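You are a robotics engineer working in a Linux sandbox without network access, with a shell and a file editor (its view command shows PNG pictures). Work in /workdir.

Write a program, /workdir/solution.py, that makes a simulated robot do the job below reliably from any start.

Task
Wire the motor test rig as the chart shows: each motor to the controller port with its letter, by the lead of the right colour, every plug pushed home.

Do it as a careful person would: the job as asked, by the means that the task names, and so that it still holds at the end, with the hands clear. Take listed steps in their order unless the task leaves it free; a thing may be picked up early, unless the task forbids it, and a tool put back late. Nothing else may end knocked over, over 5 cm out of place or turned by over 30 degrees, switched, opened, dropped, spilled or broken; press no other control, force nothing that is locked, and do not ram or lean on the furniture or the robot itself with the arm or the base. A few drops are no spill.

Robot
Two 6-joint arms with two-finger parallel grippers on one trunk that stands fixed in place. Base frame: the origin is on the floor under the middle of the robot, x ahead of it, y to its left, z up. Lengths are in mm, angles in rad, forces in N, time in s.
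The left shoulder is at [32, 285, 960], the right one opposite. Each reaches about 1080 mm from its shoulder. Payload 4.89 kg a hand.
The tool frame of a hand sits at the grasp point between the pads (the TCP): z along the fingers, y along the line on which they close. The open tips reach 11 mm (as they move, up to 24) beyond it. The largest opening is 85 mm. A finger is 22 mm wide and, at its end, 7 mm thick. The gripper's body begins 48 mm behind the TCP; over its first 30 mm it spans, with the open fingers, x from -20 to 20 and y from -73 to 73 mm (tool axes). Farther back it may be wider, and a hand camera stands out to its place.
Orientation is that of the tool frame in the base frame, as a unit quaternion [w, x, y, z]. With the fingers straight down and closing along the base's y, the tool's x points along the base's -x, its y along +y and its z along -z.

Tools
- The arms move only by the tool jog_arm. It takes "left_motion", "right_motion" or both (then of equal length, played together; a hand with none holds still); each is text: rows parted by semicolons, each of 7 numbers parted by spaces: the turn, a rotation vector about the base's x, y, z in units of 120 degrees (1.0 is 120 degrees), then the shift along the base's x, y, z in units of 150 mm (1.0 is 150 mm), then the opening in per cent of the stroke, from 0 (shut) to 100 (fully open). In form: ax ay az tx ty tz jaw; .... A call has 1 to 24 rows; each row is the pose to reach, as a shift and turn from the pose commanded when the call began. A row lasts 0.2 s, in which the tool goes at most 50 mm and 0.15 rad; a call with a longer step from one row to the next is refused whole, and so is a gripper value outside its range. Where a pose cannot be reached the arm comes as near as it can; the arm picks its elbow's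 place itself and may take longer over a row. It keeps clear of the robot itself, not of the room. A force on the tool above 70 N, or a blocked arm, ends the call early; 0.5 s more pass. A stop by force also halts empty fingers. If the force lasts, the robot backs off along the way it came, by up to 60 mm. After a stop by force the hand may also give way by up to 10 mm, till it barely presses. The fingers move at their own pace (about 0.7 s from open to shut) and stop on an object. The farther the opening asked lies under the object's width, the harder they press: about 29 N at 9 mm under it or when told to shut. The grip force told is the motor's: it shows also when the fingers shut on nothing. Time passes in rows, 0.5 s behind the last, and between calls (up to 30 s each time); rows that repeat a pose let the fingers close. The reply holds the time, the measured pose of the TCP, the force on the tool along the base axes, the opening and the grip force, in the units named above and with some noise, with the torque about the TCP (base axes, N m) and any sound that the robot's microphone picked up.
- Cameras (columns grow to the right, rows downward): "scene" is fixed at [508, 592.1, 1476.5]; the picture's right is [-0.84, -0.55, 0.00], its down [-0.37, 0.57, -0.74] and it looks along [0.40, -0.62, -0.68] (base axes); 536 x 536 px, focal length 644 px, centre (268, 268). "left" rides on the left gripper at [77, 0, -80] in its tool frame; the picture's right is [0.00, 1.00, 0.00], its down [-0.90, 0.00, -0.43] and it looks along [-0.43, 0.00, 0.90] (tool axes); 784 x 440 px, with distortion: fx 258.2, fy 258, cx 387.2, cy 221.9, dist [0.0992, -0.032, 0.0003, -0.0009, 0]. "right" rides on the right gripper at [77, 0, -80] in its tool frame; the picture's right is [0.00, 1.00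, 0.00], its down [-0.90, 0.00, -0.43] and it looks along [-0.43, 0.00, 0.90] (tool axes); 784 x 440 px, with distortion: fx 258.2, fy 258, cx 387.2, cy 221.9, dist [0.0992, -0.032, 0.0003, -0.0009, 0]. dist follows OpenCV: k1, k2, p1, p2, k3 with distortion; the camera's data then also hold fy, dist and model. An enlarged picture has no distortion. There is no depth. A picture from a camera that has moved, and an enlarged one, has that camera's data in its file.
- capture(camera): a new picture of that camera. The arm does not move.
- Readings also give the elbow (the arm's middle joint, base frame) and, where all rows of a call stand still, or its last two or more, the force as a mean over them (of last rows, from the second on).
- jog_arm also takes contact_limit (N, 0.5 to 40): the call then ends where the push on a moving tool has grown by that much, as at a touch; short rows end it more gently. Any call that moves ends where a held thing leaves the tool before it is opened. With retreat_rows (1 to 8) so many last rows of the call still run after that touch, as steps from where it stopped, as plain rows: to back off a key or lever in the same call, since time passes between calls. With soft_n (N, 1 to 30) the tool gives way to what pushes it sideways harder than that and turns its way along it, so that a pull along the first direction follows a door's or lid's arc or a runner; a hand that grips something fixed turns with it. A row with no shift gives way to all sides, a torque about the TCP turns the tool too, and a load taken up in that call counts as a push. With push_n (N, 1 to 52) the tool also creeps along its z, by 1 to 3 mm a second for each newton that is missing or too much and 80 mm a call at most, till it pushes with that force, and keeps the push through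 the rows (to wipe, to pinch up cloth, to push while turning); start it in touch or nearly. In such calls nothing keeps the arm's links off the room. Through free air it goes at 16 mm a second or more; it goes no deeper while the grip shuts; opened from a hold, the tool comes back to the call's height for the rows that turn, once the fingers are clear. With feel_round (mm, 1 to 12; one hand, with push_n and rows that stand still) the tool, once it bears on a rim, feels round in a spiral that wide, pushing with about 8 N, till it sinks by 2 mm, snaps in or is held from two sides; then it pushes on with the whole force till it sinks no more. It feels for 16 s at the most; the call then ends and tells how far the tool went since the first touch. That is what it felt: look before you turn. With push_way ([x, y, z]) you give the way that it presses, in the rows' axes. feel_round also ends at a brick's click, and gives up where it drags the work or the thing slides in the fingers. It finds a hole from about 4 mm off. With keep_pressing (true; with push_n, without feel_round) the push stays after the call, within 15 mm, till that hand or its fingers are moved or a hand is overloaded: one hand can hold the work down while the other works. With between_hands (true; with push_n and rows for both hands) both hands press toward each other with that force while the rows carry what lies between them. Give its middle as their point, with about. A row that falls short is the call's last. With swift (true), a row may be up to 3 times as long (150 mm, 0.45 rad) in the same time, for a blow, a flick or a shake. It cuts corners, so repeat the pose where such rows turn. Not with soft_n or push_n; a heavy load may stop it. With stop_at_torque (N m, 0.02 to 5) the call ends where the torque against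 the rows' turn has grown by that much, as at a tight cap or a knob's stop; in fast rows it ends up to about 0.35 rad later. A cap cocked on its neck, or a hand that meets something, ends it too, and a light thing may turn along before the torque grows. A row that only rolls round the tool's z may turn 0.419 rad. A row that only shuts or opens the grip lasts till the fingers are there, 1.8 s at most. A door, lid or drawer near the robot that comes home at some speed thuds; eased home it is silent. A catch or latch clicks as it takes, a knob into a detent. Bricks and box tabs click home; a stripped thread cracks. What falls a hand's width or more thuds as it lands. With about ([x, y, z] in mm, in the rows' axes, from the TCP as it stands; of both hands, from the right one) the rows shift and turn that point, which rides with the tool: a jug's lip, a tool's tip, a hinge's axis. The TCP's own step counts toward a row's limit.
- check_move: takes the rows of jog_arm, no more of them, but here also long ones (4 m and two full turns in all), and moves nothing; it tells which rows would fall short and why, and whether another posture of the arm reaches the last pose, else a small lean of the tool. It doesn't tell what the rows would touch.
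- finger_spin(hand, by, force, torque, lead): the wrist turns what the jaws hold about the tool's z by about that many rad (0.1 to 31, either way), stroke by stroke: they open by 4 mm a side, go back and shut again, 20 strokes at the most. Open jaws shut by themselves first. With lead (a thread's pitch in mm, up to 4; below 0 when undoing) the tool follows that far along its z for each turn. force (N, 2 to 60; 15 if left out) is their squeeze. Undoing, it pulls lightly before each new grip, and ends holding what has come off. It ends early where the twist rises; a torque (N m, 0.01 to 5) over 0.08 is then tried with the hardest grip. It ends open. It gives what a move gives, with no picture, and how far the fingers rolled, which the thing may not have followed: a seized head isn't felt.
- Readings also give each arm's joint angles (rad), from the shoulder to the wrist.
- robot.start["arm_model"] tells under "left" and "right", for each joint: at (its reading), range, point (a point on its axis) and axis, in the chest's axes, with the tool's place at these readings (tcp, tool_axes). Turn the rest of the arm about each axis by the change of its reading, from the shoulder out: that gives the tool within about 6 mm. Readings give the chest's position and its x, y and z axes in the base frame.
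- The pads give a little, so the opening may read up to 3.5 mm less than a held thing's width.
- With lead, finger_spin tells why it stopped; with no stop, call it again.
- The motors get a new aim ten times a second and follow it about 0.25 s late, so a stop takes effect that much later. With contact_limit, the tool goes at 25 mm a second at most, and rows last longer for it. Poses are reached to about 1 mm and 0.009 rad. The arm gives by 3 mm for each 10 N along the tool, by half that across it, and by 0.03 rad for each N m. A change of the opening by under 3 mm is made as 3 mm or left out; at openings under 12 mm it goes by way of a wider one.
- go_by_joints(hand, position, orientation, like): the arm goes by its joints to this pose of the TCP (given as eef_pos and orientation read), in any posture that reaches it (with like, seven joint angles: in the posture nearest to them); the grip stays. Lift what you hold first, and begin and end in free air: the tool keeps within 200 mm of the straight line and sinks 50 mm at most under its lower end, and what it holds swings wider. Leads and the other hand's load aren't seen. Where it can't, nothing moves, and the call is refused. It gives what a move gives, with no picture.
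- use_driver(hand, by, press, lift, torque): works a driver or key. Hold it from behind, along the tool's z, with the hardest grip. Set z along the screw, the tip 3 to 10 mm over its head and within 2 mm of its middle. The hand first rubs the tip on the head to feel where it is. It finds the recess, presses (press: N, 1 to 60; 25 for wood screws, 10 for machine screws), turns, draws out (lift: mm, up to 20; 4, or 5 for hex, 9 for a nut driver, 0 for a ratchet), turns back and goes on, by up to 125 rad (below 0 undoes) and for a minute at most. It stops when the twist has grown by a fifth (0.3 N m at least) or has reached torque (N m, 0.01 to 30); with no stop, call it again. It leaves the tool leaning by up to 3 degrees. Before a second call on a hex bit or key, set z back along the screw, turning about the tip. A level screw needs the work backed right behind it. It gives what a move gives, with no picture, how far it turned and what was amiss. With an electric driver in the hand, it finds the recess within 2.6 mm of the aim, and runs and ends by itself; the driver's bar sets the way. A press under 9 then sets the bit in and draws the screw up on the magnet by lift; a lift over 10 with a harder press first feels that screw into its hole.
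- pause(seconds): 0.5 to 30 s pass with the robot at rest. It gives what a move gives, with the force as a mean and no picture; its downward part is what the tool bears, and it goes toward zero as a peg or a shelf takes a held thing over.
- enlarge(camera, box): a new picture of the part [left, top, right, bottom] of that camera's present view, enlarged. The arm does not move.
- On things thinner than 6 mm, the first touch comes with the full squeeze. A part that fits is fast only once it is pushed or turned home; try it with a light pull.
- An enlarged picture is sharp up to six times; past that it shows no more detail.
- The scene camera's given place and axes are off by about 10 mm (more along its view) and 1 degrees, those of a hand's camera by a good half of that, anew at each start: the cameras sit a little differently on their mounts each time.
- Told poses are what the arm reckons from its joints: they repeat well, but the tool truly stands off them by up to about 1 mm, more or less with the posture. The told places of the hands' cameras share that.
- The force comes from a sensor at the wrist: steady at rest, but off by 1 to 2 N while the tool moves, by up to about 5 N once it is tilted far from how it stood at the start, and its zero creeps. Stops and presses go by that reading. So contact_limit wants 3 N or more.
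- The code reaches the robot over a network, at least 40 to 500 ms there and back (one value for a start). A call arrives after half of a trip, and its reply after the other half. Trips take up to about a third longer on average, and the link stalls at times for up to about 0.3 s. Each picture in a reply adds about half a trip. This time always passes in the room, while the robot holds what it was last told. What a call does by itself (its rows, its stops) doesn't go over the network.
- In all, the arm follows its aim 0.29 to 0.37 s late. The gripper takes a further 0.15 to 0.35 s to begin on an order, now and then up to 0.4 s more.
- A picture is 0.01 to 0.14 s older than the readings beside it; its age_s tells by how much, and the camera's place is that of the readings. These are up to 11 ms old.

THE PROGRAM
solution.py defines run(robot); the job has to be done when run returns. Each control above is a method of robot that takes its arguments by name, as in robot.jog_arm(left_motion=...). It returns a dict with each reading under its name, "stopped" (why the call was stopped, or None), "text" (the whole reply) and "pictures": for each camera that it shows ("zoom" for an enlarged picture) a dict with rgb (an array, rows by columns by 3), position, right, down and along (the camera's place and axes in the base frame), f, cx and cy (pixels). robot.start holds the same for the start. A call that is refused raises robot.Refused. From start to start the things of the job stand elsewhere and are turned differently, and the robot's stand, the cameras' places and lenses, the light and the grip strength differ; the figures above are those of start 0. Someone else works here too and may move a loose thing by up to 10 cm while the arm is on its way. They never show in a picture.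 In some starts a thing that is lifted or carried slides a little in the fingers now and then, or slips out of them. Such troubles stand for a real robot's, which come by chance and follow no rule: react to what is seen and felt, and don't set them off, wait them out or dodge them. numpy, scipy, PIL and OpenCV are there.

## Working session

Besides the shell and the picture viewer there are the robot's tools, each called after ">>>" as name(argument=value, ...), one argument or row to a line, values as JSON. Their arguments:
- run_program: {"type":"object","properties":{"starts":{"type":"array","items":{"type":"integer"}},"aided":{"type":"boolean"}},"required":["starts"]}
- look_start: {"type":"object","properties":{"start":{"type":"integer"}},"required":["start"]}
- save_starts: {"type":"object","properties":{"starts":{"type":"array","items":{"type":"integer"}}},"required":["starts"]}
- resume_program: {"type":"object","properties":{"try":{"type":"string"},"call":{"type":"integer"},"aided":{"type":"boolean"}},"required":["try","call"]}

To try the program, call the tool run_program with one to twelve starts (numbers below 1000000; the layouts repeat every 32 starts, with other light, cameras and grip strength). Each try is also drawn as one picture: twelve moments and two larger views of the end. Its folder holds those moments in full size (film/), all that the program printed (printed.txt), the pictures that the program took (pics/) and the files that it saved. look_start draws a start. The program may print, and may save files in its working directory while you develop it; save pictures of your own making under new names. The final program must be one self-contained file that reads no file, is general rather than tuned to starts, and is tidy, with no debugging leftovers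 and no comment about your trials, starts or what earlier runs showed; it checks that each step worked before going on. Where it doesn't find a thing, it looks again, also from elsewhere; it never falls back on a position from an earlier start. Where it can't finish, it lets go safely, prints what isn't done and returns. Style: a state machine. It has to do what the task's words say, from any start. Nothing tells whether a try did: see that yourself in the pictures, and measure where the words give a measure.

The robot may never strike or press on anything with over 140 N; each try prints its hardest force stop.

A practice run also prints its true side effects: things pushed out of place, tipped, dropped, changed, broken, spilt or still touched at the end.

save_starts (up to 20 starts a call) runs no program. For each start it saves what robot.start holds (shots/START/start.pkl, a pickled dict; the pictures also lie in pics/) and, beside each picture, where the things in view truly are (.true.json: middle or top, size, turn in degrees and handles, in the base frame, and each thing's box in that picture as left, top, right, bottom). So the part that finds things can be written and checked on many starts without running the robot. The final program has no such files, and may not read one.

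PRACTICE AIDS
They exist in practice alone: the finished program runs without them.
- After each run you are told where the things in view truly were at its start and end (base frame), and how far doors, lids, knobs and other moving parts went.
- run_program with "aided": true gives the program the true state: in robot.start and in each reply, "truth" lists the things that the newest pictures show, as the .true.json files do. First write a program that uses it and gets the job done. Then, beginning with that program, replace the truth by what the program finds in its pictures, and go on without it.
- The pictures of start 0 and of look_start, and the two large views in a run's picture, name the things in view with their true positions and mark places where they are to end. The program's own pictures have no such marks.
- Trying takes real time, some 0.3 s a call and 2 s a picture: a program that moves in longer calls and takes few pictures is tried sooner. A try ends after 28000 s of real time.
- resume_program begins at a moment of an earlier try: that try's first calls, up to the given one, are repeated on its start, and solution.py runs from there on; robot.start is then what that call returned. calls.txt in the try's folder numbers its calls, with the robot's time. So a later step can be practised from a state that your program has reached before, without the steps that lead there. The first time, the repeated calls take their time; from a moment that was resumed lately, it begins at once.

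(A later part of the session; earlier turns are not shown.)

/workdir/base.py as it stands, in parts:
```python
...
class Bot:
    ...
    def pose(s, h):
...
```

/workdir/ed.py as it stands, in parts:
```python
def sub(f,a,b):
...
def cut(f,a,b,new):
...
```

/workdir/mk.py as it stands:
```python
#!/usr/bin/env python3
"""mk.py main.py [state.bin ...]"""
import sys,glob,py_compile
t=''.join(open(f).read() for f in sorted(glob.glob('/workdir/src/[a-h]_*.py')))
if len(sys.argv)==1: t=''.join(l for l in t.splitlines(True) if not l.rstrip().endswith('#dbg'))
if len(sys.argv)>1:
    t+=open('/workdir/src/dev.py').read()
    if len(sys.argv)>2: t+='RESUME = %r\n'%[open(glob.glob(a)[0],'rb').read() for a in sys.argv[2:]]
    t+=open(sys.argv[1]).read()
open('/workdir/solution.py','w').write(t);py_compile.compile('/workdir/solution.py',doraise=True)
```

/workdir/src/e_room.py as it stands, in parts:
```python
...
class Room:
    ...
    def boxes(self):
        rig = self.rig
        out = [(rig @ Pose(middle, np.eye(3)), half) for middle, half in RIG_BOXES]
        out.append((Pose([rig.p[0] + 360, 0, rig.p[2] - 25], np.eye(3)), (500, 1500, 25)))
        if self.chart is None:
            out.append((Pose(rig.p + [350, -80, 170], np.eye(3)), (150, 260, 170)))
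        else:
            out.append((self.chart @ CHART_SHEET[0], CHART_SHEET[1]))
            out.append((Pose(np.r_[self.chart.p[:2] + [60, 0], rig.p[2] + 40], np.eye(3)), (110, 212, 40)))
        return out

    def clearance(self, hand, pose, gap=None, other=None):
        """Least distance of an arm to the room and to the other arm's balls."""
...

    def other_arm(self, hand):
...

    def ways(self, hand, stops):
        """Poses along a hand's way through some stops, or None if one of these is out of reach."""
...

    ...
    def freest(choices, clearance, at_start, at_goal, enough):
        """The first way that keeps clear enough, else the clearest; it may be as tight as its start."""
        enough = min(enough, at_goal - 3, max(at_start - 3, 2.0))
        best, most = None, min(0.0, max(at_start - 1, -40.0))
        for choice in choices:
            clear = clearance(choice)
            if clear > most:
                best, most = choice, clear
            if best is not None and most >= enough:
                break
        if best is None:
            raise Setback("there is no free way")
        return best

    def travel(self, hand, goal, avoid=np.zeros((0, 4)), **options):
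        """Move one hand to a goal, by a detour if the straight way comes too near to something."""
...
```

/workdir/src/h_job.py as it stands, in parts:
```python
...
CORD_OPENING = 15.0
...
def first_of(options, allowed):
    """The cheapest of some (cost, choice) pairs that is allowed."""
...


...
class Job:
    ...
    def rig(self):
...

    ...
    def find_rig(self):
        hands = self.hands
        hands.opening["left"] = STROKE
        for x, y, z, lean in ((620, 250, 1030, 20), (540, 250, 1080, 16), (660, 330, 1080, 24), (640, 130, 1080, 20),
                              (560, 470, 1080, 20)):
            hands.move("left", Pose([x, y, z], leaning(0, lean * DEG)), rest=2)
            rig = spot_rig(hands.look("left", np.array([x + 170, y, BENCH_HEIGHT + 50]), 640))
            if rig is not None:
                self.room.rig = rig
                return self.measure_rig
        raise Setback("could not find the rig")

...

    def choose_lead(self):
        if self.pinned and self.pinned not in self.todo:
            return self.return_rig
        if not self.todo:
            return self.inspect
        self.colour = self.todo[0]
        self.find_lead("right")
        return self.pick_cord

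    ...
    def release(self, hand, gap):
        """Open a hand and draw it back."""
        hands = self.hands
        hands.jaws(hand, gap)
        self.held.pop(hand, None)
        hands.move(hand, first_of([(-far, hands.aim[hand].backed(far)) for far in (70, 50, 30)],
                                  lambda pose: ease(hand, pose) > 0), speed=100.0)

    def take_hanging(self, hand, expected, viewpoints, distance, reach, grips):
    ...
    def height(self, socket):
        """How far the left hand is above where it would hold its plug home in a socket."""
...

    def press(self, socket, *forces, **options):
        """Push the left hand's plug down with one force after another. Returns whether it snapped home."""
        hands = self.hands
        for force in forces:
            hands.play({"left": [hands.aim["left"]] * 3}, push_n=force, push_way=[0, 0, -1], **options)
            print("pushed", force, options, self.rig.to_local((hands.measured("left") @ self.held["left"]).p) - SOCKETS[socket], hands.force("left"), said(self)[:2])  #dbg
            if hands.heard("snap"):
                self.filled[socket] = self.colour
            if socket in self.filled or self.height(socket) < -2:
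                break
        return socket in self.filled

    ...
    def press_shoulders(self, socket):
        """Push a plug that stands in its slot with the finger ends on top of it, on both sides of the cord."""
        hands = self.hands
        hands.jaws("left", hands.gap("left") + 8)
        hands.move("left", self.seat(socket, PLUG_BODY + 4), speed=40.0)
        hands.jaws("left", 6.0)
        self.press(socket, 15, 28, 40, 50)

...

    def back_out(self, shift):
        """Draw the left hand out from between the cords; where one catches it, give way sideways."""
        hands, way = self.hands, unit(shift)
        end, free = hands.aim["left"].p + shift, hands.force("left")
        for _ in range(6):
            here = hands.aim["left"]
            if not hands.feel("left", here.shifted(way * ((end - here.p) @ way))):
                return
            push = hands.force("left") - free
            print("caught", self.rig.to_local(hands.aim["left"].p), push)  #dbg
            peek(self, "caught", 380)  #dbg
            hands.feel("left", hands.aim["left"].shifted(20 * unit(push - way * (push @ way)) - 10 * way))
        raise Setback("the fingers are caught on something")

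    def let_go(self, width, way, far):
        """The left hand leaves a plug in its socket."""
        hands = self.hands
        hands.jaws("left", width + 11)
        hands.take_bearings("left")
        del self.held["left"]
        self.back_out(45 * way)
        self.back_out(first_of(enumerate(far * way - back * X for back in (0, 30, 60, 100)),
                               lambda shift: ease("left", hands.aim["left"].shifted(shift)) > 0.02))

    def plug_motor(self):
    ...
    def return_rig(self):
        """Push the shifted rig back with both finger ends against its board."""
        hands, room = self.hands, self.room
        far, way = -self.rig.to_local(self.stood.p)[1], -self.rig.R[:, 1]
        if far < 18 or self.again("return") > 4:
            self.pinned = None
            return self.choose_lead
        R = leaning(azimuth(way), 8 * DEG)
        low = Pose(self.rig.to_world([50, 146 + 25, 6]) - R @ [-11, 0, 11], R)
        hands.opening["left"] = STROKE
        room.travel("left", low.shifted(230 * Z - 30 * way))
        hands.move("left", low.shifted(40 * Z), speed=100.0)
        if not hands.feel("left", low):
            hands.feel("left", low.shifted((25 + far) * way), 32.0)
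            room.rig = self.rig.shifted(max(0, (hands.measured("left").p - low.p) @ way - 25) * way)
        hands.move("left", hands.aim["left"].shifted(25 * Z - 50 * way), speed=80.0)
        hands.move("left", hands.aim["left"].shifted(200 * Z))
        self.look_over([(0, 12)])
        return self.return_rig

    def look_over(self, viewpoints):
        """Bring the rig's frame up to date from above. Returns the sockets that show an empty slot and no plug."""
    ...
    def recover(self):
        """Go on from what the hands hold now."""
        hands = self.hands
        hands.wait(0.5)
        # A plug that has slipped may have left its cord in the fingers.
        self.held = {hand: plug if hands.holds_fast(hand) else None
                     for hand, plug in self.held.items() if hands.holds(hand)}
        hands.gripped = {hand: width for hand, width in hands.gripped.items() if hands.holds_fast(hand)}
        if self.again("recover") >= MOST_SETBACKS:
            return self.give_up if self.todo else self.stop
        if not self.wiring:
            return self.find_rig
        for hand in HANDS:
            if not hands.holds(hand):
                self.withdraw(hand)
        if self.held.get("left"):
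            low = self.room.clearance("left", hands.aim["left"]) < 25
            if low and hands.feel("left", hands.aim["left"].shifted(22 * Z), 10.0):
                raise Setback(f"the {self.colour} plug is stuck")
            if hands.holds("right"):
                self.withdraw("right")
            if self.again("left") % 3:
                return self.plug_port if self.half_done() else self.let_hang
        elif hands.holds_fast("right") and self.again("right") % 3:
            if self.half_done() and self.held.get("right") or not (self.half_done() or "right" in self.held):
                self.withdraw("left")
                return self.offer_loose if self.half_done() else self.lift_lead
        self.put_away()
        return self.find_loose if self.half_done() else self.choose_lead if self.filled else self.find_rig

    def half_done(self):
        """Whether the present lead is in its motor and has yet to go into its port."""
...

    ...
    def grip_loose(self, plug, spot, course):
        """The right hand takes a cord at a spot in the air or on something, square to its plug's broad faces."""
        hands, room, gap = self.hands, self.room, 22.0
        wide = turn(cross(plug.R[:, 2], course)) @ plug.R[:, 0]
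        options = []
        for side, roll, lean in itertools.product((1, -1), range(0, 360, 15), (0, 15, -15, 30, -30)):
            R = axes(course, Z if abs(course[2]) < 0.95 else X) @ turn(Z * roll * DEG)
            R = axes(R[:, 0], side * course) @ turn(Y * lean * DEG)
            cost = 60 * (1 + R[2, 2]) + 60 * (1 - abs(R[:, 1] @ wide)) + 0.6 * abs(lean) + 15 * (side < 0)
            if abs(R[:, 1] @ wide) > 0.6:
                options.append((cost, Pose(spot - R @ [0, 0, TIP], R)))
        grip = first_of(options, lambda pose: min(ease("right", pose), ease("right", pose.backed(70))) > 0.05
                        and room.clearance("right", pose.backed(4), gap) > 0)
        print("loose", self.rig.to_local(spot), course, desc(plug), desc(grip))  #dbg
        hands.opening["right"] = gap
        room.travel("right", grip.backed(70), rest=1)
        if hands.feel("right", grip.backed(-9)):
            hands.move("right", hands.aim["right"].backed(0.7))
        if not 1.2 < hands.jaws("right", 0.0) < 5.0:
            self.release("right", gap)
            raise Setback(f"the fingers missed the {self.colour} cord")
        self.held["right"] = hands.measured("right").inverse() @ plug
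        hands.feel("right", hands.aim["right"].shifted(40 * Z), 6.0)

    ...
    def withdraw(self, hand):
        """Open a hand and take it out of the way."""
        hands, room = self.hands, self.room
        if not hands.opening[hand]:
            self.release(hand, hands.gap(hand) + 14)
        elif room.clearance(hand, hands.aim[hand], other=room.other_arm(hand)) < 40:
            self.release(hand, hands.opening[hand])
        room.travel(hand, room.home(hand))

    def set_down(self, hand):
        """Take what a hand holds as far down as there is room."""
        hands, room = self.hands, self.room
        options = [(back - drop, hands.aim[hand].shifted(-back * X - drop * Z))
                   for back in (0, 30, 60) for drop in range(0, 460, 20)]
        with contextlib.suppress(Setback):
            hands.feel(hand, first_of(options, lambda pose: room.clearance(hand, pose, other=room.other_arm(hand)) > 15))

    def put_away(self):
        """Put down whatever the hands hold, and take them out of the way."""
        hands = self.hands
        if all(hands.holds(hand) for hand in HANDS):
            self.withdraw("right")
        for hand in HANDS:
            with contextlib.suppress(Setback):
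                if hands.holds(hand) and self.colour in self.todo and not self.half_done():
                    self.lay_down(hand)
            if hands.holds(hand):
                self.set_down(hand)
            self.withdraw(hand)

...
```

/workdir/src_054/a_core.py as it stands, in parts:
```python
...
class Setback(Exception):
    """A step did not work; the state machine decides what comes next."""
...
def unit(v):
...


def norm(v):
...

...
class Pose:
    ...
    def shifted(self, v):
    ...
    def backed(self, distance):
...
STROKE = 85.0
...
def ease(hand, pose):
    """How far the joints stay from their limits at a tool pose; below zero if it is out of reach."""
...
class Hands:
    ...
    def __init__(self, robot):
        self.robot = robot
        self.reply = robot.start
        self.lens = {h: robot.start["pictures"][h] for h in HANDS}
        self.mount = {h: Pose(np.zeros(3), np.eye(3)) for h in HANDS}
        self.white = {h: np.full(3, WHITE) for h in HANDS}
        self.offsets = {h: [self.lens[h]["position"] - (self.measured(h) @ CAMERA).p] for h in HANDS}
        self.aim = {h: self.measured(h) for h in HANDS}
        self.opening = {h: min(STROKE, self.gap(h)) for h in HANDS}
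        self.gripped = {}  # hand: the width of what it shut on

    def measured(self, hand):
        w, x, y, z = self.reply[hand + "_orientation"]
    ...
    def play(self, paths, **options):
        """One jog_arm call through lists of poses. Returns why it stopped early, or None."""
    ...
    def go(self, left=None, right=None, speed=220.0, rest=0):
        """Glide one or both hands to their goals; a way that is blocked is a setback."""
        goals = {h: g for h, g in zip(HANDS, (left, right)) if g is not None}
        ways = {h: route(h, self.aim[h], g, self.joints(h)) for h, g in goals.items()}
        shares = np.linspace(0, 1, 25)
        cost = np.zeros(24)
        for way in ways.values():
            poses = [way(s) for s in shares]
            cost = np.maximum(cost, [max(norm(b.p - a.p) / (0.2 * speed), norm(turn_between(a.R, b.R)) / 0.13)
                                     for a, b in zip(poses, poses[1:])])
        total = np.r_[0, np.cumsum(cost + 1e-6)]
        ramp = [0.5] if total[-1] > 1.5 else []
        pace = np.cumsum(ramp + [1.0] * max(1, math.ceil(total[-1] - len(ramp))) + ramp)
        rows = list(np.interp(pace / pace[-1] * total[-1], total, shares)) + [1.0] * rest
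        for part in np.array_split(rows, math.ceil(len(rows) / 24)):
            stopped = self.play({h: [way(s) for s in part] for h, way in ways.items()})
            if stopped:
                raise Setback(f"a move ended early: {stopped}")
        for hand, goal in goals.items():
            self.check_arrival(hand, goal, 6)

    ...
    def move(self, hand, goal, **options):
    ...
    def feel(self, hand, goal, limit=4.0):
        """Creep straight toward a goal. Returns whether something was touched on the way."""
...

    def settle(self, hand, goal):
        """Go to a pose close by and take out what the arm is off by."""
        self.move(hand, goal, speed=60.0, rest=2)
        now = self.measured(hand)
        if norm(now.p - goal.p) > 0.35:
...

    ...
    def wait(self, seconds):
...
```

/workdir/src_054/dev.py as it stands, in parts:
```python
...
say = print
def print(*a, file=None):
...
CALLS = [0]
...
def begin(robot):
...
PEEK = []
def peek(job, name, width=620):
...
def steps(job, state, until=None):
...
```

```bash
cd /workdir && rm -rf src_055 && cp -r src src_055 && cat > e10.py <<'E'
from ed import *
# ---- bench as a solid block
sub(E,"        out.append((Pose([rig.p[0] + 360, 0, rig.p[2] - 25], np.eye(3)), (500, 1500, 25)))",
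      "        out.append((Pose(rig.p - 400 * Z, np.eye(3)), (700, 1500, 400)))")
sub(E,'''        """The first way that keeps clear enough, else the clearest; it may be as tight as its start."""''',
      '''        """The first way that keeps clear enough, else the clearest; it may be as tight as its ends."""''')
sub(E,"min(0.0, max(at_start - 1, -40.0))","min(0.0, max(at_start - 1, -40.0), max(at_goal - 1, -12.0))")
# ---- wary moves
sub(A,'''        self.gripped = {}  # hand: the width of what it shut on
''','''        self.gripped = {}  # hand: the width of what it shut on
        self.wary = False  # whether longer moves are made slowly, and end at a touch
''')
sub(A,'''        for part in np.array_split(rows, math.ceil(len(rows) / 24)):
            stopped = self.play({h: [way(s) for s in part] for h, way in ways.items()})
            if stopped:
                raise Setback(f"a move ended early: {stopped}")
''','''        guard = {"contact_limit": 8.0} if self.wary and ramp else {}
        for part in np.array_split(rows, math.ceil(len(rows) / 24)):
            free = {hand: self.force(hand) for hand in ways}
            stopped = self.play({h: [way(s) for s in part] for h, way in ways.items()}, **guard)
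            if stopped and guard:
                self.play({h: [self.aim[h].shifted(np.clip(2 * (self.force(h) - free[h]), -20, 20))] * 2 for h in ways})
            if stopped:
                raise Setback(f"a move ended early: {stopped}")
''')
sub(A,'''    def settle(self, hand, goal):''','''    def back_out(self, hand, shift):
        """Draw a hand out from between cords; where one catches it, give way sideways."""
        way = unit(shift)
        end, free = self.aim[hand].p + shift, self.force(hand)
        for _ in range(6):
            here = self.aim[hand]
            if not self.feel(hand, here.shifted(way * ((end - here.p) @ way))):
                return
            push = self.force(hand) - free
            print("caught", hand, self.aim[hand].p, push)  #dbg
            self.feel(hand, self.aim[hand].shifted(20 * unit(push - way * (push @ way)) - 10 * way))
        raise Setback(f"the {hand} fingers are caught on something")

    def settle(self, hand, goal):''')
cut(H,"    def back_out(self, shift):","    def let_go(","")
sub(H,'''        self.back_out(45 * way)
        self.back_out(first_of(enumerate(far * way - back * X for back in (0, 30, 60, 100)),
                               lambda shift: ease("left", hands.aim["left"].shifted(shift)) > 0.02))
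''','''        hands.back_out("left", 45 * way)
        hands.back_out("left", first_of(enumerate(far * way - back * X for back in (0, 30, 60, 100)),
                                        lambda shift: ease("left", hands.aim["left"].shifted(shift)) > 0.02))
''')
sub(H,'''        hands.move(hand, first_of([(-far, hands.aim[hand].backed(far)) for far in (70, 50, 30)],
                                  lambda pose: ease(hand, pose) > 0), speed=100.0)
''','''        here = hands.aim[hand]
        back = first_of(enumerate(here.backed(far) for far in (70, 50, 30, 0)), lambda pose: ease(hand, pose) > 0)
        if hands.wary:
            hands.back_out(hand, back.p - here.p)
        else:
            hands.move(hand, back, speed=100.0)
''')
sub(H,'''    def choose_lead(self):
''','''    def choose_lead(self):
        self.hands.wary = False
''')
sub(H,'''        hands.wait(0.5)
        # A plug''','''        hands.wait(0.5)
        hands.wary = bool(self.filled) and self.half_done()
        # A plug''')
sub(H,"        if not hands.opening[hand]:\n","        if hands.opening[hand] < CORD_OPENING:\n")
cut(H,"    def set_down(self, hand):","    def put_away(",'''    def set_down(self, hand):
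        """Take what a hand holds as far down as there is room."""
        hands, room = self.hands, self.room
        other, here = room.other_arm(hand), hands.aim[hand]
        lower = (here.shifted(-drop * Z) for drop in range(15, 460, 15))
        way = list(itertools.takewhile(lambda pose: room.clearance(hand, pose, other=other) > 15, lower))
        if way:
            hands.feel(hand, way[-1])

''')
sub(H,'''        grip = first_of(options, lambda pose: min(ease("right", pose), ease("right", pose.backed(70))) > 0.05
                        and room.clearance("right", pose.backed(4), gap) > 0)
''','''        grip = first_of(options, lambda pose: all(ease("right", p) > 0.05 and room.clearance("right", p, gap) > 0
                                                  for p in (pose.backed(4), pose.backed(70))))
''')
# ---- pushing: stop at a skid
sub(H,'''        hands = self.hands
        for force in forces:
''','''        hands = self.hands
        start = hands.measured("left").p
        for force in forces:
''')
sub(H,'''            if socket in self.filled or self.height(socket) < -2:
                break
''','''            skid = norm((hands.measured("left").p - start)[:2])
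            if socket in self.filled or self.height(socket) < -2 or skid > 2.5:
                break
''')
sub(H,"self.press(socket, 15, 28, 40, 50)","self.press(socket, 15, 28, 38, 46)")
# ---- return_rig within reach
cut(H,'''        hands.opening["left"] = STROKE
        room.travel("left", low.shifted(230''','''        self.look_over([(0, 12)])''','''
        def over(pose):
            return first_of([(back - rise, pose.shifted(rise * Z - back * X)) for rise in (230, 190, 150) for back in (0, 50, 100)],
                            lambda high: ease("left", high) > 0.05)

        hands.opening["left"] = STROKE
        room.travel("left", over(low.shifted(-30 * way)))
        hands.move("left", low.shifted(40 * Z), speed=100.0)
        if not hands.feel("left", low):
            hands.feel("left", low.shifted((25 + far) * way), 32.0)
            room.rig = self.rig.shifted(max(0, (hands.measured("left").p - low.p) @ way - 25) * way)
        hands.move("left", hands.aim["left"].shifted(25 * Z - 50 * way), speed=80.0)
        hands.move("left", over(hands.aim["left"].shifted(-25 * Z)))
''')
E
python3 e10.py && grep -n "def return_rig" -A28 src/h_job.py
```

```text
701:    def return_rig(self):
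702-        """Push the shifted rig back with both finger ends against its board."""
703-        hands, room = self.hands, self.room
704-        far, way = -self.rig.to_local(self.stood.p)[1], -self.rig.R[:, 1]
705-        if far < 18 or self.again("return") > 4:
706-            self.pinned = None
707-            return self.choose_lead
708-        R = leaning(azimuth(way), 8 * DEG)
709-        low = Pose(self.rig.to_world([50, 146 + 25, 6]) - R @ [-11, 0, 11], R)
710-
711-        def over(pose):
712-            return first_of([(back - rise, pose.shifted(rise * Z - back * X)) for rise in (230, 190, 150) for back in (0, 50, 100)],
713-                            lambda high: ease("left", high) > 0.05)
714-
715-        hands.opening["left"] = STROKE
716-        room.travel("left", over(low.shifted(-30 * way)))
717-        hands.move("left", low.shifted(40 * Z), speed=100.0)
718-        if not hands.feel("left", low):
719-            hands.feel("left", low.shifted((25 + far) * way), 32.0)
720-            room.rig = self.rig.shifted(max(0, (hands.measured("left").p - low.p) @ way - 25) * way)
721-        hands.move("left", hands.aim["left"].shifted(25 * Z - 50 * way), speed=80.0)
722-        hands.move("left", over(hands.aim["left"].shifted(-25 * Z)))
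723-        self.look_over([(0, 12)])
724-        return self.return_rig
725-
726-    def look_over(self, viewpoints):
727-        """Bring the rig's frame up to date from above. Returns the sockets that show an empty slot and no plug."""
728-        room, plugged, empty = self.room, set(), set()
729-        for toward, lean in np.radians(viewpoints):
```

```bash
cd /workdir && cat > src/main.py <<'E'

PEEK += ['plug_port', 'fetch_lead', 'return_rig']
def run(robot):
    import traceback
    job, state = begin(robot)
    n = 0
    while state is not None:
        try:
            state = steps(job, state)
        except (Setback, robot.Refused, ValueError, LookupError, cv2.error) as e:
            tb = [f.name for f in traceback.extract_tb(e.__traceback__) if f.name not in ('g', '_dplay')][2:]
            print('SETBACK', job.colour, tb, repr(e)); say('SB', CALLS[0], job.colour, '>'.join(tb[:3]), str(e)[:60] if isinstance(e, Setback) else repr(e))
            peek(job, 'fail'); n += 1
            state = job.recover if n < 12 else job.stop if n == 12 else None
    say('filled', len(job.filled), 'todo', job.todo, 'real', round(time.time() - _T0))
E
./mk.py src/main.py
```

```text
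(no output)
```

>>> run_program(
  starts=[71,83,93,80,77,74,69,79,85,92,91,66],
)

```text
start 71: the program ran to its end; ended at 919 s after 519 calls; force stops 0; side effects: none; picture: runs/056_start71/film.png
truly, at the start (base frame, mm): red lead middle [824.0, 157.0, 753.0]; red plug middle [911.0, 124.0, 755.0], turned 113.0 degrees; red plug middle [893.0, 95.0, 755.0], turned 17.0 degrees; green lead middle [864.0, -24.0, 753.0]; green plug middle [917.0, 60.0, 755.0], turned 49.0 degrees; green plug middle [960.0, -4.0, 755.0], turned -154.0 degrees; blue lead middle [941.0, -43.0, 754.0]; blue plug middle [1035.0, -62.0, 755.0], turned -104.0 degrees; blue plug middle [1014.0, -98.0, 755.0], turned -115.0 degrees; yellow lead middle [789.0, -114.0, 752.0]; yellow plug middle [879.0, -119.0, 755.0], turned -23.0 degrees; yellow plug middle [879.0, -135.0, 755.0], turned -15.0 degrees; white lead middle [822.0, -165.0, 752.0]; white plug middle [915.0, -172.0, 755.0], turned -26.0 degrees; white plug middle [906.0, -205.0, 755.0], turned -8.0 degrees
truly, at the end (base frame, mm): red lead middle [861.0, 355.0, 886.0]; red plug middle [915.0, 331.0, 822.0], turned 85.0 degrees; red plug middle [860.0, 408.0, 798.0], turned 86.0 degrees; green lead middle [859.0, 286.0, 885.0]; green plug middle [857.0, 371.0, 798.0], turned -95.0 degrees; green plug middle [906.0, 218.0, 822.0], turned -96.0 degrees; blue lead middle [863.0, 401.0, 886.0]; blue plug middle [923.0, 445.0, 822.0], turned 85.0 degrees; blue plug middle [854.0, 336.0, 798.0], turned 86.0 degrees; yellow lead middle [862.0, 277.0, 896.0]; yellow plug middle [852.0, 300.0, 798.0], turned -94.0 degrees; yellow plug middle [910.0, 275.0, 822.0], turned -94.0 degrees; white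 lead middle [859.0, 331.0, 886.0]; white plug middle [849.0, 264.0, 798.0], turned -94.0 degrees; white plug middle [919.0, 388.0, 822.0], turned -93.0 degrees; motor test rig middle [890.0, 333.0, 783.0], turned -94.0 degrees
filled 10 todo [] real 1819

start 83: the program ran to its end; ended at 845 s after 450 calls; force stops 0; side effects: none; picture: runs/056_start83/film.png
truly, at the start (base frame, mm): red lead middle [839.0, -3.0, 752.0]; red plug middle [920.0, 43.0, 755.0], turned 21.0 degrees; red plug middle [931.0, 11.0, 755.0], turned 34.0 degrees; green lead middle [769.0, -96.0, 752.0]; green plug middle [857.0, -66.0, 755.0], turned 6.0 degrees; green plug middle [862.0, -100.0, 755.0], turned -8.0 degrees; blue lead middle [971.0, -134.0, 752.0]; blue plug middle [1053.0, -90.0, 755.0], turned 14.0 degrees; blue plug middle [1063.0, -122.0, 755.0], turned 28.0 degrees; yellow lead middle [963.0, -198.0, 752.0]; yellow plug middle [1039.0, -173.0, 755.0], turned -123.0 degrees; yellow plug middle [1058.0, -202.0, 755.0], turned 4.0 degrees; white lead middle [826.0, -220.0, 752.0]; white plug middle [919.0, -218.0, 755.0], turned 51.0 degrees; white plug middle [914.0, -251.0, 755.0], turned 0.0 degrees
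truly, at the end (base frame, mm): red lead middle [836.0, 279.0, 889.0]; red plug middle [838.0, 332.0, 798.0], turned -98.0 degrees; red plug middle [889.0, 254.0, 822.0], turned -98.0 degrees; green lead middle [828.0, 217.0, 883.0]; green plug middle [875.0, 141.0, 822.0], turned 81.0 degrees; green plug middle [834.0, 296.0, 798.0], turned 82.0 degrees; blue lead middle [840.0, 324.0, 884.0]; blue plug middle [829.0, 261.0, 798.0], turned -96.0 degrees; blue plug middle [903.0, 367.0, 822.0], turned -97.0 degrees; yellow lead middle [862.0, 165.0, 846.0]; yellow plug middle [882.0, 197.0, 822.0], turned 83.0 degrees; yellow plug middle [825.0, 225.0, 798.0], turned -99.0 degrees; white lead middle [832.0, 264.0, 883.0]; white plug middle [896.0, 310.0, 822.0], turned 84.0 degrees; white plug middle [821.0, 190.0, 798.0], turned 84.0 degrees; motor test rig middle [865.0, 257.0, 783.0], turned -97.0 degrees
filled 10 todo [] real 1660

start 93: the program ran to its end; ended at 1064 s after 464 calls; force stops 0; side effects: none; picture: runs/056_start93/film.png
truly, at the start (base frame, mm): red lead middle [870.0, -22.0, 752.0]; red plug middle [963.0, -21.0, 755.0], turned -8.0 degrees; red plug middle [958.0, -55.0, 755.0], turned 5.0 degrees; green lead middle [845.0, -88.0, 752.0]; green plug middle [939.0, -95.0, 755.0], turned -22.0 degrees; green plug middle [930.0, -128.0, 755.0], turned -9.0 degrees; blue lead middle [804.0, -161.0, 752.0]; blue plug middle [890.0, -196.0, 755.0], turned -33.0 degrees; blue plug middle [872.0, -225.0, 755.0], turned -30.0 degrees; yellow lead middle [854.0, -260.0, 752.0]; yellow plug middle [947.0, -254.0, 755.0], turned -3.0 degrees; yellow plug middle [943.0, -288.0, 755.0], turned -9.0 degrees; white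 lead middle [766.0, -328.0, 752.0]; white plug middle [860.0, -324.0, 755.0], turned -14.0 degrees; white plug middle [855.0, -358.0, 755.0], turned -1.0 degrees; motor test rig middle [851.0, 177.0, 783.0], turned -89.0 degrees
truly, at the end (base frame, mm): red lead middle [833.0, 168.0, 866.0]; red plug middle [875.0, 177.0, 822.0], turned 91.0 degrees; red plug middle [814.0, 248.0, 798.0], turned -90.0 degrees; green lead middle [823.0, 141.0, 879.0]; green plug middle [877.0, 64.0, 822.0], turned 90.0 degrees; green plug middle [815.0, 212.0, 798.0], turned 90.0 degrees; blue lead middle [851.0, 216.0, 884.0]; blue plug middle [873.0, 291.0, 822.0], turned 91.0 degrees; blue plug middle [815.0, 176.0, 798.0], turned -89.0 degrees; yellow lead middle [856.0, 83.0, 848.0]; yellow plug middle [876.0, 120.0, 822.0], turned 93.0 degrees; yellow plug middle [815.0, 140.0, 798.0], turned -91.0 degrees; white lead middle [818.0, 192.0, 871.0]; white plug middle [874.0, 234.0, 822.0], turned 92.0 degrees; white plug middle [816.0, 105.0, 798.0], turned 90.0 degrees; motor test rig middle [851.0, 177.0, 783.0], turned -89.0 degrees
filled 10 todo [] real 2100

start 80: the program ran to its end; ended at 1006 s after 484 calls; force stops 0; side effects: none; picture: runs/056_start80/film.png
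truly, at the start (base frame, mm): red lead middle [636.0, -39.0, 752.0]; red plug middle [721.0, -3.0, 755.0], turned 10.0 degrees; red plug middle [729.0, -36.0, 755.0], turned -19.0 degrees; green lead middle [752.0, -41.0, 752.0]; green plug middle [835.0, 3.0, 755.0], turned 6.0 degrees; green plug middle [828.0, -31.0, 755.0], turned -45.0 degrees; blue lead middle [767.0, -108.0, 752.0]; blue plug middle [854.0, -73.0, 755.0], turned 7.0 degrees; blue plug middle [860.0, -107.0, 755.0], turned 18.0 degrees; yellow lead middle [854.0, -206.0, 752.0]; yellow plug middle [937.0, -163.0, 755.0], turned 21.0 degrees; yellow plug middle [947.0, -196.0, 755.0], turned 15.0 degrees; white lead middle [750.0, -295.0, 752.0]; white plug middle [838.0, -264.0, 755.0], turned 3.0 degrees; white plug middle [843.0, -297.0, 755.0], turned 16.0 degrees; motor test rig middle [737.0, 234.0, 783.0], turned -90.0 degrees
truly, at the end (base frame, mm): red lead middle [713.0, 233.0, 868.0]; red plug middle [762.0, 234.0, 822.0], turned 88.0 degrees; red plug middle [702.0, 305.0, 798.0], turned 91.0 degrees; green lead middle [712.0, 174.0, 832.0]; green plug middle [702.0, 269.0, 798.0], turned 88.0 degrees; green plug middle [761.0, 119.0, 822.0], turned -92.0 degrees; blue lead middle [740.0, 281.0, 888.0]; blue plug middle [762.0, 348.0, 822.0], turned 90.0 degrees; blue plug middle [701.0, 233.0, 798.0], turned -90.0 degrees; yellow lead middle [712.0, 161.0, 889.0]; yellow plug middle [701.0, 197.0, 798.0], turned -89.0 degrees; yellow plug middle [762.0, 176.0, 822.0], turned -90.0 degrees; white lead middle [707.0, 221.0, 889.0]; white plug middle [701.0, 161.0, 798.0], turned -89.0 degrees; white plug middle [761.0, 290.0, 823.0], turned -89.0 degrees; motor test rig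 middle [737.0, 233.0, 783.0], turned -90.0 degrees
filled 10 todo [] real 2060

start 77: the program ran to its end; ended at 807 s after 409 calls; force stops 0; side effects: none; picture: runs/056_start77/film.png
truly, at the start (base frame, mm): red lead middle [933.0, 142.0, 752.0]; red plug middle [1026.0, 148.0, 755.0], turned -6.0 degrees; red plug middle [1022.0, 114.0, 755.0], turned 8.0 degrees; green lead middle [932.0, 48.0, 752.0]; green plug middle [1021.0, 78.0, 755.0], turned 1.0 degrees; green plug middle [1026.0, 44.0, 755.0], turned 14.0 degrees; blue lead middle [798.0, -48.0, 752.0]; blue plug middle [890.0, -35.0, 755.0], turned -6.0 degrees; blue plug middle [889.0, -69.0, 755.0], turned 4.0 degrees; yellow lead middle [943.0, -106.0, 753.0]; yellow plug middle [1024.0, -61.0, 755.0], turned -162.0 degrees; yellow plug middle [1034.0, -93.0, 755.0], turned 167.0 degrees; white lead middle [848.0, -126.0, 752.0]; white plug middle [942.0, -122.0, 755.0], turned -11.0 degrees; white plug middle [937.0, -155.0, 755.0], turned 1.0 degrees; motor test rig middle [878.0, 337.0, 783.0], turned -86.0 degrees
truly, at the end (base frame, mm): red lead middle [845.0, 356.0, 888.0]; red plug middle [902.0, 339.0, 822.0], turned 93.0 degrees; red plug middle [837.0, 406.0, 798.0], turned 95.0 degrees; green lead middle [848.0, 285.0, 879.0]; green plug middle [910.0, 226.0, 822.0], turned 92.0 degrees; green plug middle [840.0, 370.0, 798.0], turned 94.0 degrees; blue lead middle [839.0, 403.0, 884.0]; blue plug middle [894.0, 453.0, 822.0], turned 94.0 degrees; blue plug middle [842.0, 335.0, 798.0], turned 94.0 degrees; yellow lead middle [852.0, 268.0, 891.0]; yellow plug middle [844.0, 299.0, 798.0], turned -86.0 degrees; yellow plug middle [906.0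, 282.0, 822.0], turned -86.0 degrees; white lead middle [843.0, -125.0, 752.0]; white plug middle [932.0, -107.0, 755.0], turned -127.0 degrees; white plug middle [936.0, -155.0, 755.0], turned -13.0 degrees; motor test rig middle [878.0, 337.0, 783.0], turned -86.0 degrees
SB 282 white choose_lead>find_lead>bench_map the right camera has no free viewpoint
SB 288 white choose_lead>find_lead>bench_map the right camera has no free viewpoint
SB 294 white choose_lead>find_lead>bench_map the right camera has no free viewpoint
SB 300 white choose_lead>find_lead>bench_map the right camera has no free viewpoint
SB 306 white choose_lead>find_lead>bench_map the right camera has no free viewpoint
SB 312 white choose_lead>find_lead>bench_map the right camera has no free viewpoint
SB 318 white choose_lead>find_lead>bench_map the right camera has no free viewpoint
filled 8 todo [] real 1452

start 74: the program ran to its end; ended at 841 s after 468 calls; force stops 0; side effects: none; picture: runs/056_start74/film.png
truly, at the start (base frame, mm): red lead middle [679.0, -13.0, 752.0]; red plug middle [762.0, 30.0, 755.0], turned 14.0 degrees; red plug middle [772.0, -2.0, 755.0], turned 28.0 degrees; green lead middle [731.0, -73.0, 753.0]; green plug middle [831.0, -60.0, 755.0], turned 71.0 degrees; green plug middle [805.0, -137.0, 763.0], turned -80.0 degrees; blue lead middle [814.0, -113.0, 754.0]; blue plug middle [875.0, -42.0, 755.0], turned -52.0 degrees; blue plug middle [895.0, -69.0, 755.0], turned -9.0 degrees; yellow lead middle [882.0, -161.0, 754.0]; yellow plug middle [971.0, -184.0, 755.0], turned 67.0 degrees; yellow plug middle [960.0, -214.0, 755.0], turned 53.0 degrees; white lead middle [881.0, -237.0, 752.0]; white plug middle [967.0, -273.0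, 755.0], turned -39.0 degrees; white plug middle [949.0, -301.0, 755.0], turned -26.0 degrees; motor test rig middle [786.0, 212.0, 783.0], turned -93.0 degrees
truly, at the end (base frame, mm): red lead middle [754.0, 227.0, 880.0]; red plug middle [810.0, 211.0, 822.0], turned 87.0 degrees; red plug middle [754.0, 286.0, 798.0], turned 87.0 degrees; green lead middle [750.0, 165.0, 881.0]; green plug middle [752.0, 250.0, 798.0], turned -94.0 degrees; green plug middle [803.0, 97.0, 822.0], turned -95.0 degrees; blue lead middle [770.0, 258.0, 888.0]; blue plug middle [816.0, 325.0, 822.0], turned 87.0 degrees; blue plug middle [750.0, 214.0, 798.0], turned -93.0 degrees; yellow lead middle [784.0, 118.0, 849.0]; yellow plug middle [807.0, 154.0, 822.0], turned 89.0 degrees; yellow plug middle [748.0, 178.0, 798.0], turned -95.0 degrees; white lead middle [753.0, 229.0, 874.0]; white plug middle [813.0, 268.0, 822.0], turned 87.0 degrees; white plug middle [746.0, 143.0, 798.0], turned 86.0 degrees; motor test rig middle [786.0, 212.0, 783.0], turned -93.0 degrees
SB 227 red let_hang>together>go something slipped in the right fingers
filled 10 todo [] real 1780

start 69: the program ran to its end; ended at 1379 s after 621 calls; force stops 0; side effects: mr red lead out on the floor; mr red lead in on the floor; picture: runs/056_start69/film.png
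truly, at the start (base frame, mm): red lead middle [909.0, 151.0, 752.0]; red plug middle [1001.0, 140.0, 755.0], turned 120.0 degrees; red plug middle [991.0, 108.0, 755.0], turned -16.0 degrees; green lead middle [937.0, 18.0, 752.0]; green plug middle [1030.0, 27.0, 755.0], turned -11.0 degrees; green plug middle [1027.0, -7.0, 755.0], turned 2.0 degrees; blue lead middle [944.0, -100.0, 752.0]; blue plug middle [1035.0, -82.0, 755.0], turned 0.0 degrees; blue plug middle [1035.0, -116.0, 755.0], turned 4.0 degrees; yellow lead middle [820.0, -209.0, 752.0]; yellow plug middle [899.0, -159.0, 755.0], turned 21.0 degrees; yellow plug middle [911.0, -191.0, 755.0], turned 24.0 degrees; white lead middle [905.0, -249.0, 752.0]; white plug middle [992.0, -217.0, 755.0], turned -5.0 degrees; white plug middle [998.0, -250.0, 755.0], turned 15.0 degrees; motor test rig middle [854.0, 232.0, 784.0], turned -98.0 degrees
truly, at the end (base frame, mm): red lead middle [530.0, 136.0, 14.0]; red plug middle [481.0, 168.0, 9.0], turned 121.0 degrees; red plug middle [537.0, 247.0, 6.0], turned -57.0 degrees; green lead middle [673.0, 323.0, 847.0]; green plug middle [656.0, 238.0, 820.0], turned 24.0 degrees; green plug middle [766.0, 358.0, 796.0], turned 25.0 degrees; blue lead middle [944.0, -100.0, 752.0]; blue plug middle [1035.0, -82.0, 755.0], turned 0.0 degrees; blue plug middle [1035.0, -116.0, 755.0], turned 4.0 degrees; yellow lead middle [660.0, 333.0, 806.0]; yellow plug middle [656.0, 353.0, 668.0], turned -130.0 degrees; yellow plug middle [708.0, 264.0, 820.0], turned -154.0 degrees; white lead middle [905.0, -249.0, 752.0]; white plug middle [992.0, -217.0, 755.0], turned -5.0 degrees; white plug middle [998.0, -250.0, 755.0], turned 15.0 degrees
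truly, parts that move: laptop lid turns from 0 (shut) to 115 (open) degrees: -0 at the start, -0 to -0 on the way, -0 at the end
SB 317 red plug_motor>check_rig the rig's sockets are not to be seen
SB 349 red plug_motor>check_rig the rig's sockets are not to be seen
SB 381 red plug_motor>check_rig the rig's sockets are not to be seen
SB 408 red choose_lead>find_lead could not find the red lead
SB 430 red choose_lead>find_lead could not find the red lead
SB 452 red choose_lead>find_lead could not find the red lead
SB 474 red choose_lead>find_lead could not find the red lead
SB 504 white choose_lead>find_lead could not find the white lead
SB 530 white choose_lead>find_lead could not find the white lead
SB 560 white choose_lead>find_lead could not find the white lead
SB 590 white choose_lead>find_lead could not find the white lead
SB 618 white choose_lead>find_lead could not find the white lead
filled 4 todo ['white', 'blue'] real 2161

start 79: the program ran to its end; ended at 930 s after 467 calls; force stops 0; side effects: none; picture: runs/056_start79/film.png
truly, at the start (base frame, mm): red lead middle [884.0, 33.0, 752.0]; red plug middle [971.0, 3.0, 755.0], turned -32.0 degrees; red plug middle [955.0, -27.0, 755.0], turned -35.0 degrees; green lead middle [843.0, -56.0, 752.0]; green plug middle [934.0, -77.0, 755.0], turned -31.0 degrees; green plug middle [920.0, -108.0, 755.0], turned -15.0 degrees; blue lead middle [970.0, -216.0, 752.0]; blue plug middle [1059.0, -189.0, 755.0], turned 10.0 degrees; blue plug middle [1062.0, -223.0, 755.0], turned 17.0 degrees; yellow lead middle [851.0, -233.0, 753.0]; yellow plug middle [931.0, -180.0, 755.0], turned 18.0 degrees; yellow plug middle [946.0, -228.0, 755.0], turned -165.0 degrees; white lead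 middle [754.0, -325.0, 752.0]; white plug middle [847.0, -314.0, 755.0], turned -10.0 degrees; white plug middle [845.0, -348.0, 755.0], turned 3.0 degrees; motor test rig middle [805.0, 152.0, 784.0], turned -104.0 degrees
truly, at the end (base frame, mm): red lead middle [784.0, 194.0, 892.0]; red plug middle [833.0, 148.0, 823.0], turned 77.0 degrees; red plug middle [788.0, 230.0, 798.0], turned 78.0 degrees; green lead middle [774.0, 122.0, 876.0]; green plug middle [811.0, 36.0, 822.0], turned 77.0 degrees; green plug middle [781.0, 195.0, 798.0], turned 77.0 degrees; blue lead middle [792.0, 222.0, 887.0]; blue plug middle [855.0, 260.0, 822.0], turned 79.0 degrees; blue plug middle [774.0, 160.0, 798.0], turned 79.0 degrees; yellow lead middle [771.0, 102.0, 895.0]; yellow plug middle [767.0, 125.0, 798.0], turned -101.0 degrees; yellow plug middle [822.0, 92.0, 822.0], turned -101.0 degrees; white lead middle [780.0, 158.0, 889.0]; white plug middle [844.0, 204.0, 822.0], turned 80.0 degrees; white plug middle [760.0, 90.0, 798.0], turned 79.0 degrees; motor test rig middle [809.0, 153.0, 783.0], turned -101.0 degrees
SB 198 red pick_cord>grip_cord the fingers missed the red cord
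filled 10 todo [] real 1835

start 85: the program ran to its end; ended at 1009 s after 532 calls; force stops 0; side effects: none; picture: runs/056_start85/film.png
truly, at the start (base frame, mm): red lead middle [858.0, 182.0, 752.0]; red plug middle [951.0, 185.0, 755.0], turned -7.0 degrees; red plug middle [946.0, 152.0, 755.0], turned 6.0 degrees; green lead middle [874.0, 114.0, 752.0]; green plug middle [967.0, 110.0, 755.0], turned -20.0 degrees; green plug middle [959.0, 77.0, 755.0], turned -7.0 degrees; blue lead middle [746.0, -28.0, 752.0]; blue plug middle [835.0, -1.0, 755.0], turned 6.0 degrees; blue plug middle [838.0, -35.0, 755.0], turned 9.0 degrees; yellow lead middle [957.0, -83.0, 752.0]; yellow plug middle [1040.0, -40.0, 755.0], turned 16.0 degrees; yellow plug middle [1049.0, -73.0, 755.0], turned 20.0 degrees; white lead middle [915.0, -176.0, 754.0]; white plug middle [989.0, -119.0, 755.0], turned 41.0 degrees; white plug middle [1005.0, -147.0, 755.0], turned -153.0 degrees; motor test rig middle [806.0, 359.0, 783.0], turned -77.0 degrees
truly, at the end (base frame, mm): red lead middle [781.0, 365.0, 878.0]; red plug middle [833.0, 373.0, 822.0], turned 102.0 degrees; red plug middle [758.0, 429.0, 798.0], turned 103.0 degrees; green lead middle [789.0, 313.0, 882.0]; green plug middle [859.0, 262.0, 822.0], turned 101.0 degrees; green plug middle [767.0, 393.0, 798.0], turned 103.0 degrees; blue lead middle [785.0, 417.0, 892.0]; blue plug middle [807.0, 484.0, 822.0], turned 103.0 degrees; blue plug middle [774.0, 359.0, 798.0], turned -75.0 degrees; yellow lead middle [805.0, 286.0, 888.0]; yellow plug middle [783.0, 323.0, 798.0], turned -76.0 degrees; yellow plug middle [847.0, 317.0, 823.0], turned -77.0 degrees; white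 lead middle [776.0, 358.0, 880.0]; white plug middle [820.0, 428.0, 822.0], turned 105.0 degrees; white plug middle [791.0, 289.0, 798.0], turned 104.0 degrees; motor test rig middle [810.0, 367.0, 783.0], turned -77.0 degrees
truly, parts that move: laptop lid turns from 0 (shut) to 115 (open) degrees: -0 at the start, -0 to -0 on the way, -0 at the end
SB 371 white let_hang>together>go something slipped in the right fingers
filled 10 todo [] real 1979

start 92: the program ran to its end; ended at 1057 s after 525 calls; force stops 0; side effects: none; picture: runs/056_start92/film.png
truly, at the start (base frame, mm): red lead middle [806.0, 43.0, 752.0]; red plug middle [891.0, 6.0, 755.0], turned -43.0 degrees; red plug middle [872.0, -23.0, 755.0], turned 149.0 degrees; green lead middle [722.0, -80.0, 752.0]; green plug middle [813.0, -58.0, 755.0], turned -3.0 degrees; green plug middle [815.0, -91.0, 755.0], turned 10.0 degrees; blue lead middle [844.0, -177.0, 753.0]; blue plug middle [929.0, -139.0, 755.0], turned -5.0 degrees; blue plug middle [932.0, -156.0, 755.0], turned -154.0 degrees; yellow lead middle [865.0, -206.0, 754.0]; yellow plug middle [962.0, -215.0, 755.0], turned -89.0 degrees; yellow plug middle [934.0, -272.0, 755.0], turned -148.0 degrees; white lead middle [727.0, -291.0, 752.0]; white plug middle [816.0, -261.0, 755.0], turned 2.0 degrees; white plug middle [821.0, -295.0, 755.0], turned 15.0 degrees; motor test rig middle [768.0, 200.0, 784.0], turned -93.0 degrees
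truly, at the end (base frame, mm): red lead middle [740.0, 217.0, 883.0]; red plug middle [787.0, 204.0, 822.0], turned 87.0 degrees; red plug middle [730.0, 279.0, 798.0], turned 87.0 degrees; green lead middle [740.0, 168.0, 889.0]; green plug middle [781.0, 91.0, 822.0], turned 85.0 degrees; green plug middle [729.0, 243.0, 798.0], turned 86.0 degrees; blue lead middle [765.0, 253.0, 888.0]; blue plug middle [793.0, 318.0, 822.0], turned 88.0 degrees; blue plug middle [726.0, 207.0, 798.0], turned -93.0 degrees; yellow lead middle [735.0, 184.0, 892.0]; yellow plug middle [784.0, 148.0, 822.0], turned 86.0 degrees; yellow plug middle [725.0, 171.0, 798.0], turned 87.0 degrees; white lead middle [740.0, 195.0, 890.0]; white plug middle [723.0, 136.0, 798.0], turned -93.0 degrees; white plug middle [790.0, 261.0, 822.0], turned -92.0 degrees; motor test rig middle [763.0, 206.0, 783.0], turned -93.0 degrees
filled 10 todo [] real 2019

start 91: the program ran to its end; ended at 858 s after 464 calls; force stops 0; side effects: none; picture: runs/056_start91/film.png
truly, at the start (base frame, mm): red lead middle [707.0, 151.0, 752.0]; red plug middle [799.0, 159.0, 755.0], turned 14.0 degrees; red plug middle [796.0, 126.0, 755.0], turned -36.0 degrees; green lead middle [858.0, 108.0, 753.0]; green plug middle [953.0, 121.0, 755.0], turned -14.0 degrees; green plug middle [940.0, 89.0, 755.0], turned -30.0 degrees; blue lead middle [871.0, 48.0, 752.0]; blue plug middle [962.0, 33.0, 755.0], turned -24.0 degrees; blue plug middle [951.0, 1.0, 755.0], turned -14.0 degrees; yellow lead middle [801.0, -22.0, 752.0]; yellow plug middle [889.0, -55.0, 755.0], turned -27.0 degrees; yellow plug middle [871.0, -84.0, 755.0], turned -33.0 degrees; white lead middle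 [809.0, -142.0, 752.0]; white plug middle [900.0, -122.0, 755.0], turned -5.0 degrees; white plug middle [901.0, -156.0, 755.0], turned 8.0 degrees; motor test rig middle [817.0, 346.0, 783.0], turned -74.0 degrees
truly, at the end (base frame, mm): red lead middle [786.0, 349.0, 881.0]; red plug middle [840.0, 352.0, 822.0], turned 105.0 degrees; red plug middle [763.0, 405.0, 798.0], turned 106.0 degrees; green lead middle [796.0, 301.0, 873.0]; green plug middle [872.0, 243.0, 822.0], turned 105.0 degrees; green plug middle [773.0, 370.0, 798.0], turned 108.0 degrees; blue lead middle [789.0, 390.0, 891.0]; blue plug middle [809.0, 462.0, 822.0], turned 107.0 degrees; blue plug middle [783.0, 336.0, 798.0], turned -74.0 degrees; yellow lead middle [844.0, 256.0, 849.0]; yellow plug middle [856.0, 298.0, 822.0], turned 108.0 degrees; yellow plug middle [793.0, 301.0, 798.0], turned -76.0 degrees; white lead middle [791.0, 330.0, 888.0]; white plug middle [802.0, 267.0, 798.0], turned -73.0 degrees; white plug middle [824.0, 407.0, 822.0], turned -73.0 degrees; motor test rig middle [817.0, 346.0, 783.0], turned -74.0 degrees
filled 10 todo [] real 1797

start 66: the program ran to its end; ended at 866 s after 460 calls; force stops 0; side effects: none; picture: runs/056_start66/film.png
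truly, at the start (base frame, mm): red lead middle [747.0, 29.0, 752.0]; red plug middle [832.0, 65.0, 755.0], turned 14.0 degrees; red plug middle [840.0, 32.0, 755.0], turned 27.0 degrees; green lead middle [609.0, -76.0, 752.0]; green plug middle [691.0, -30.0, 755.0], turned 8.0 degrees; green plug middle [702.0, -62.0, 755.0], turned -16.0 degrees; blue lead middle [782.0, -42.0, 752.0]; blue plug middle [874.0, -27.0, 755.0], turned -5.0 degrees; blue plug middle [873.0, -61.0, 755.0], turned -26.0 degrees; yellow lead middle [841.0, -80.0, 752.0]; yellow plug middle [937.0, -77.0, 755.0], turned -26.0 degrees; yellow plug middle [920.0, -107.0, 755.0], turned -84.0 degrees; white lead middle [712.0, -229.0, 752.0]; white plug middle [804.0, -212.0, 755.0], turned -7.0 degrees; white plug middle [804.0, -246.0, 755.0], turned 6.0 degrees; motor test rig middle [706.0, 215.0, 783.0], turned -91.0 degrees
truly, at the end (base frame, mm): red lead middle [679.0, 219.0, 869.0]; red plug middle [730.0, 215.0, 822.0], turned 89.0 degrees; red plug middle [671.0, 288.0, 798.0], turned 89.0 degrees; green lead middle [681.0, 158.0, 836.0]; green plug middle [727.0, 101.0, 822.0], turned 86.0 degrees; green plug middle [671.0, 252.0, 798.0], turned 90.0 degrees; blue lead middle [675.0, 282.0, 886.0]; blue plug middle [733.0, 329.0, 822.0], turned 89.0 degrees; blue plug middle [670.0, 216.0, 798.0], turned 89.0 degrees; yellow lead middle [690.0, 141.0, 821.0]; yellow plug middle [729.0, 158.0, 822.0], turned 89.0 degrees; yellow plug middle [670.0, 180.0, 799.0], turned 89.0 degrees; white lead middle [673.0, 210.0, 888.0]; white plug middle [731.0, 272.0, 822.0], turned 90.0 degrees; white plug middle [667.0, 144.0, 798.0], turned 90.0 degrees; motor test rig middle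 [706.0, 215.0, 783.0], turned -91.0 degrees
truly, parts that move: laptop lid turns from 0 (shut) to 115 (open) degrees: -0 at the start, -0 to -0 on the way, -0 at the end
filled 10 todo [] real 1947
```

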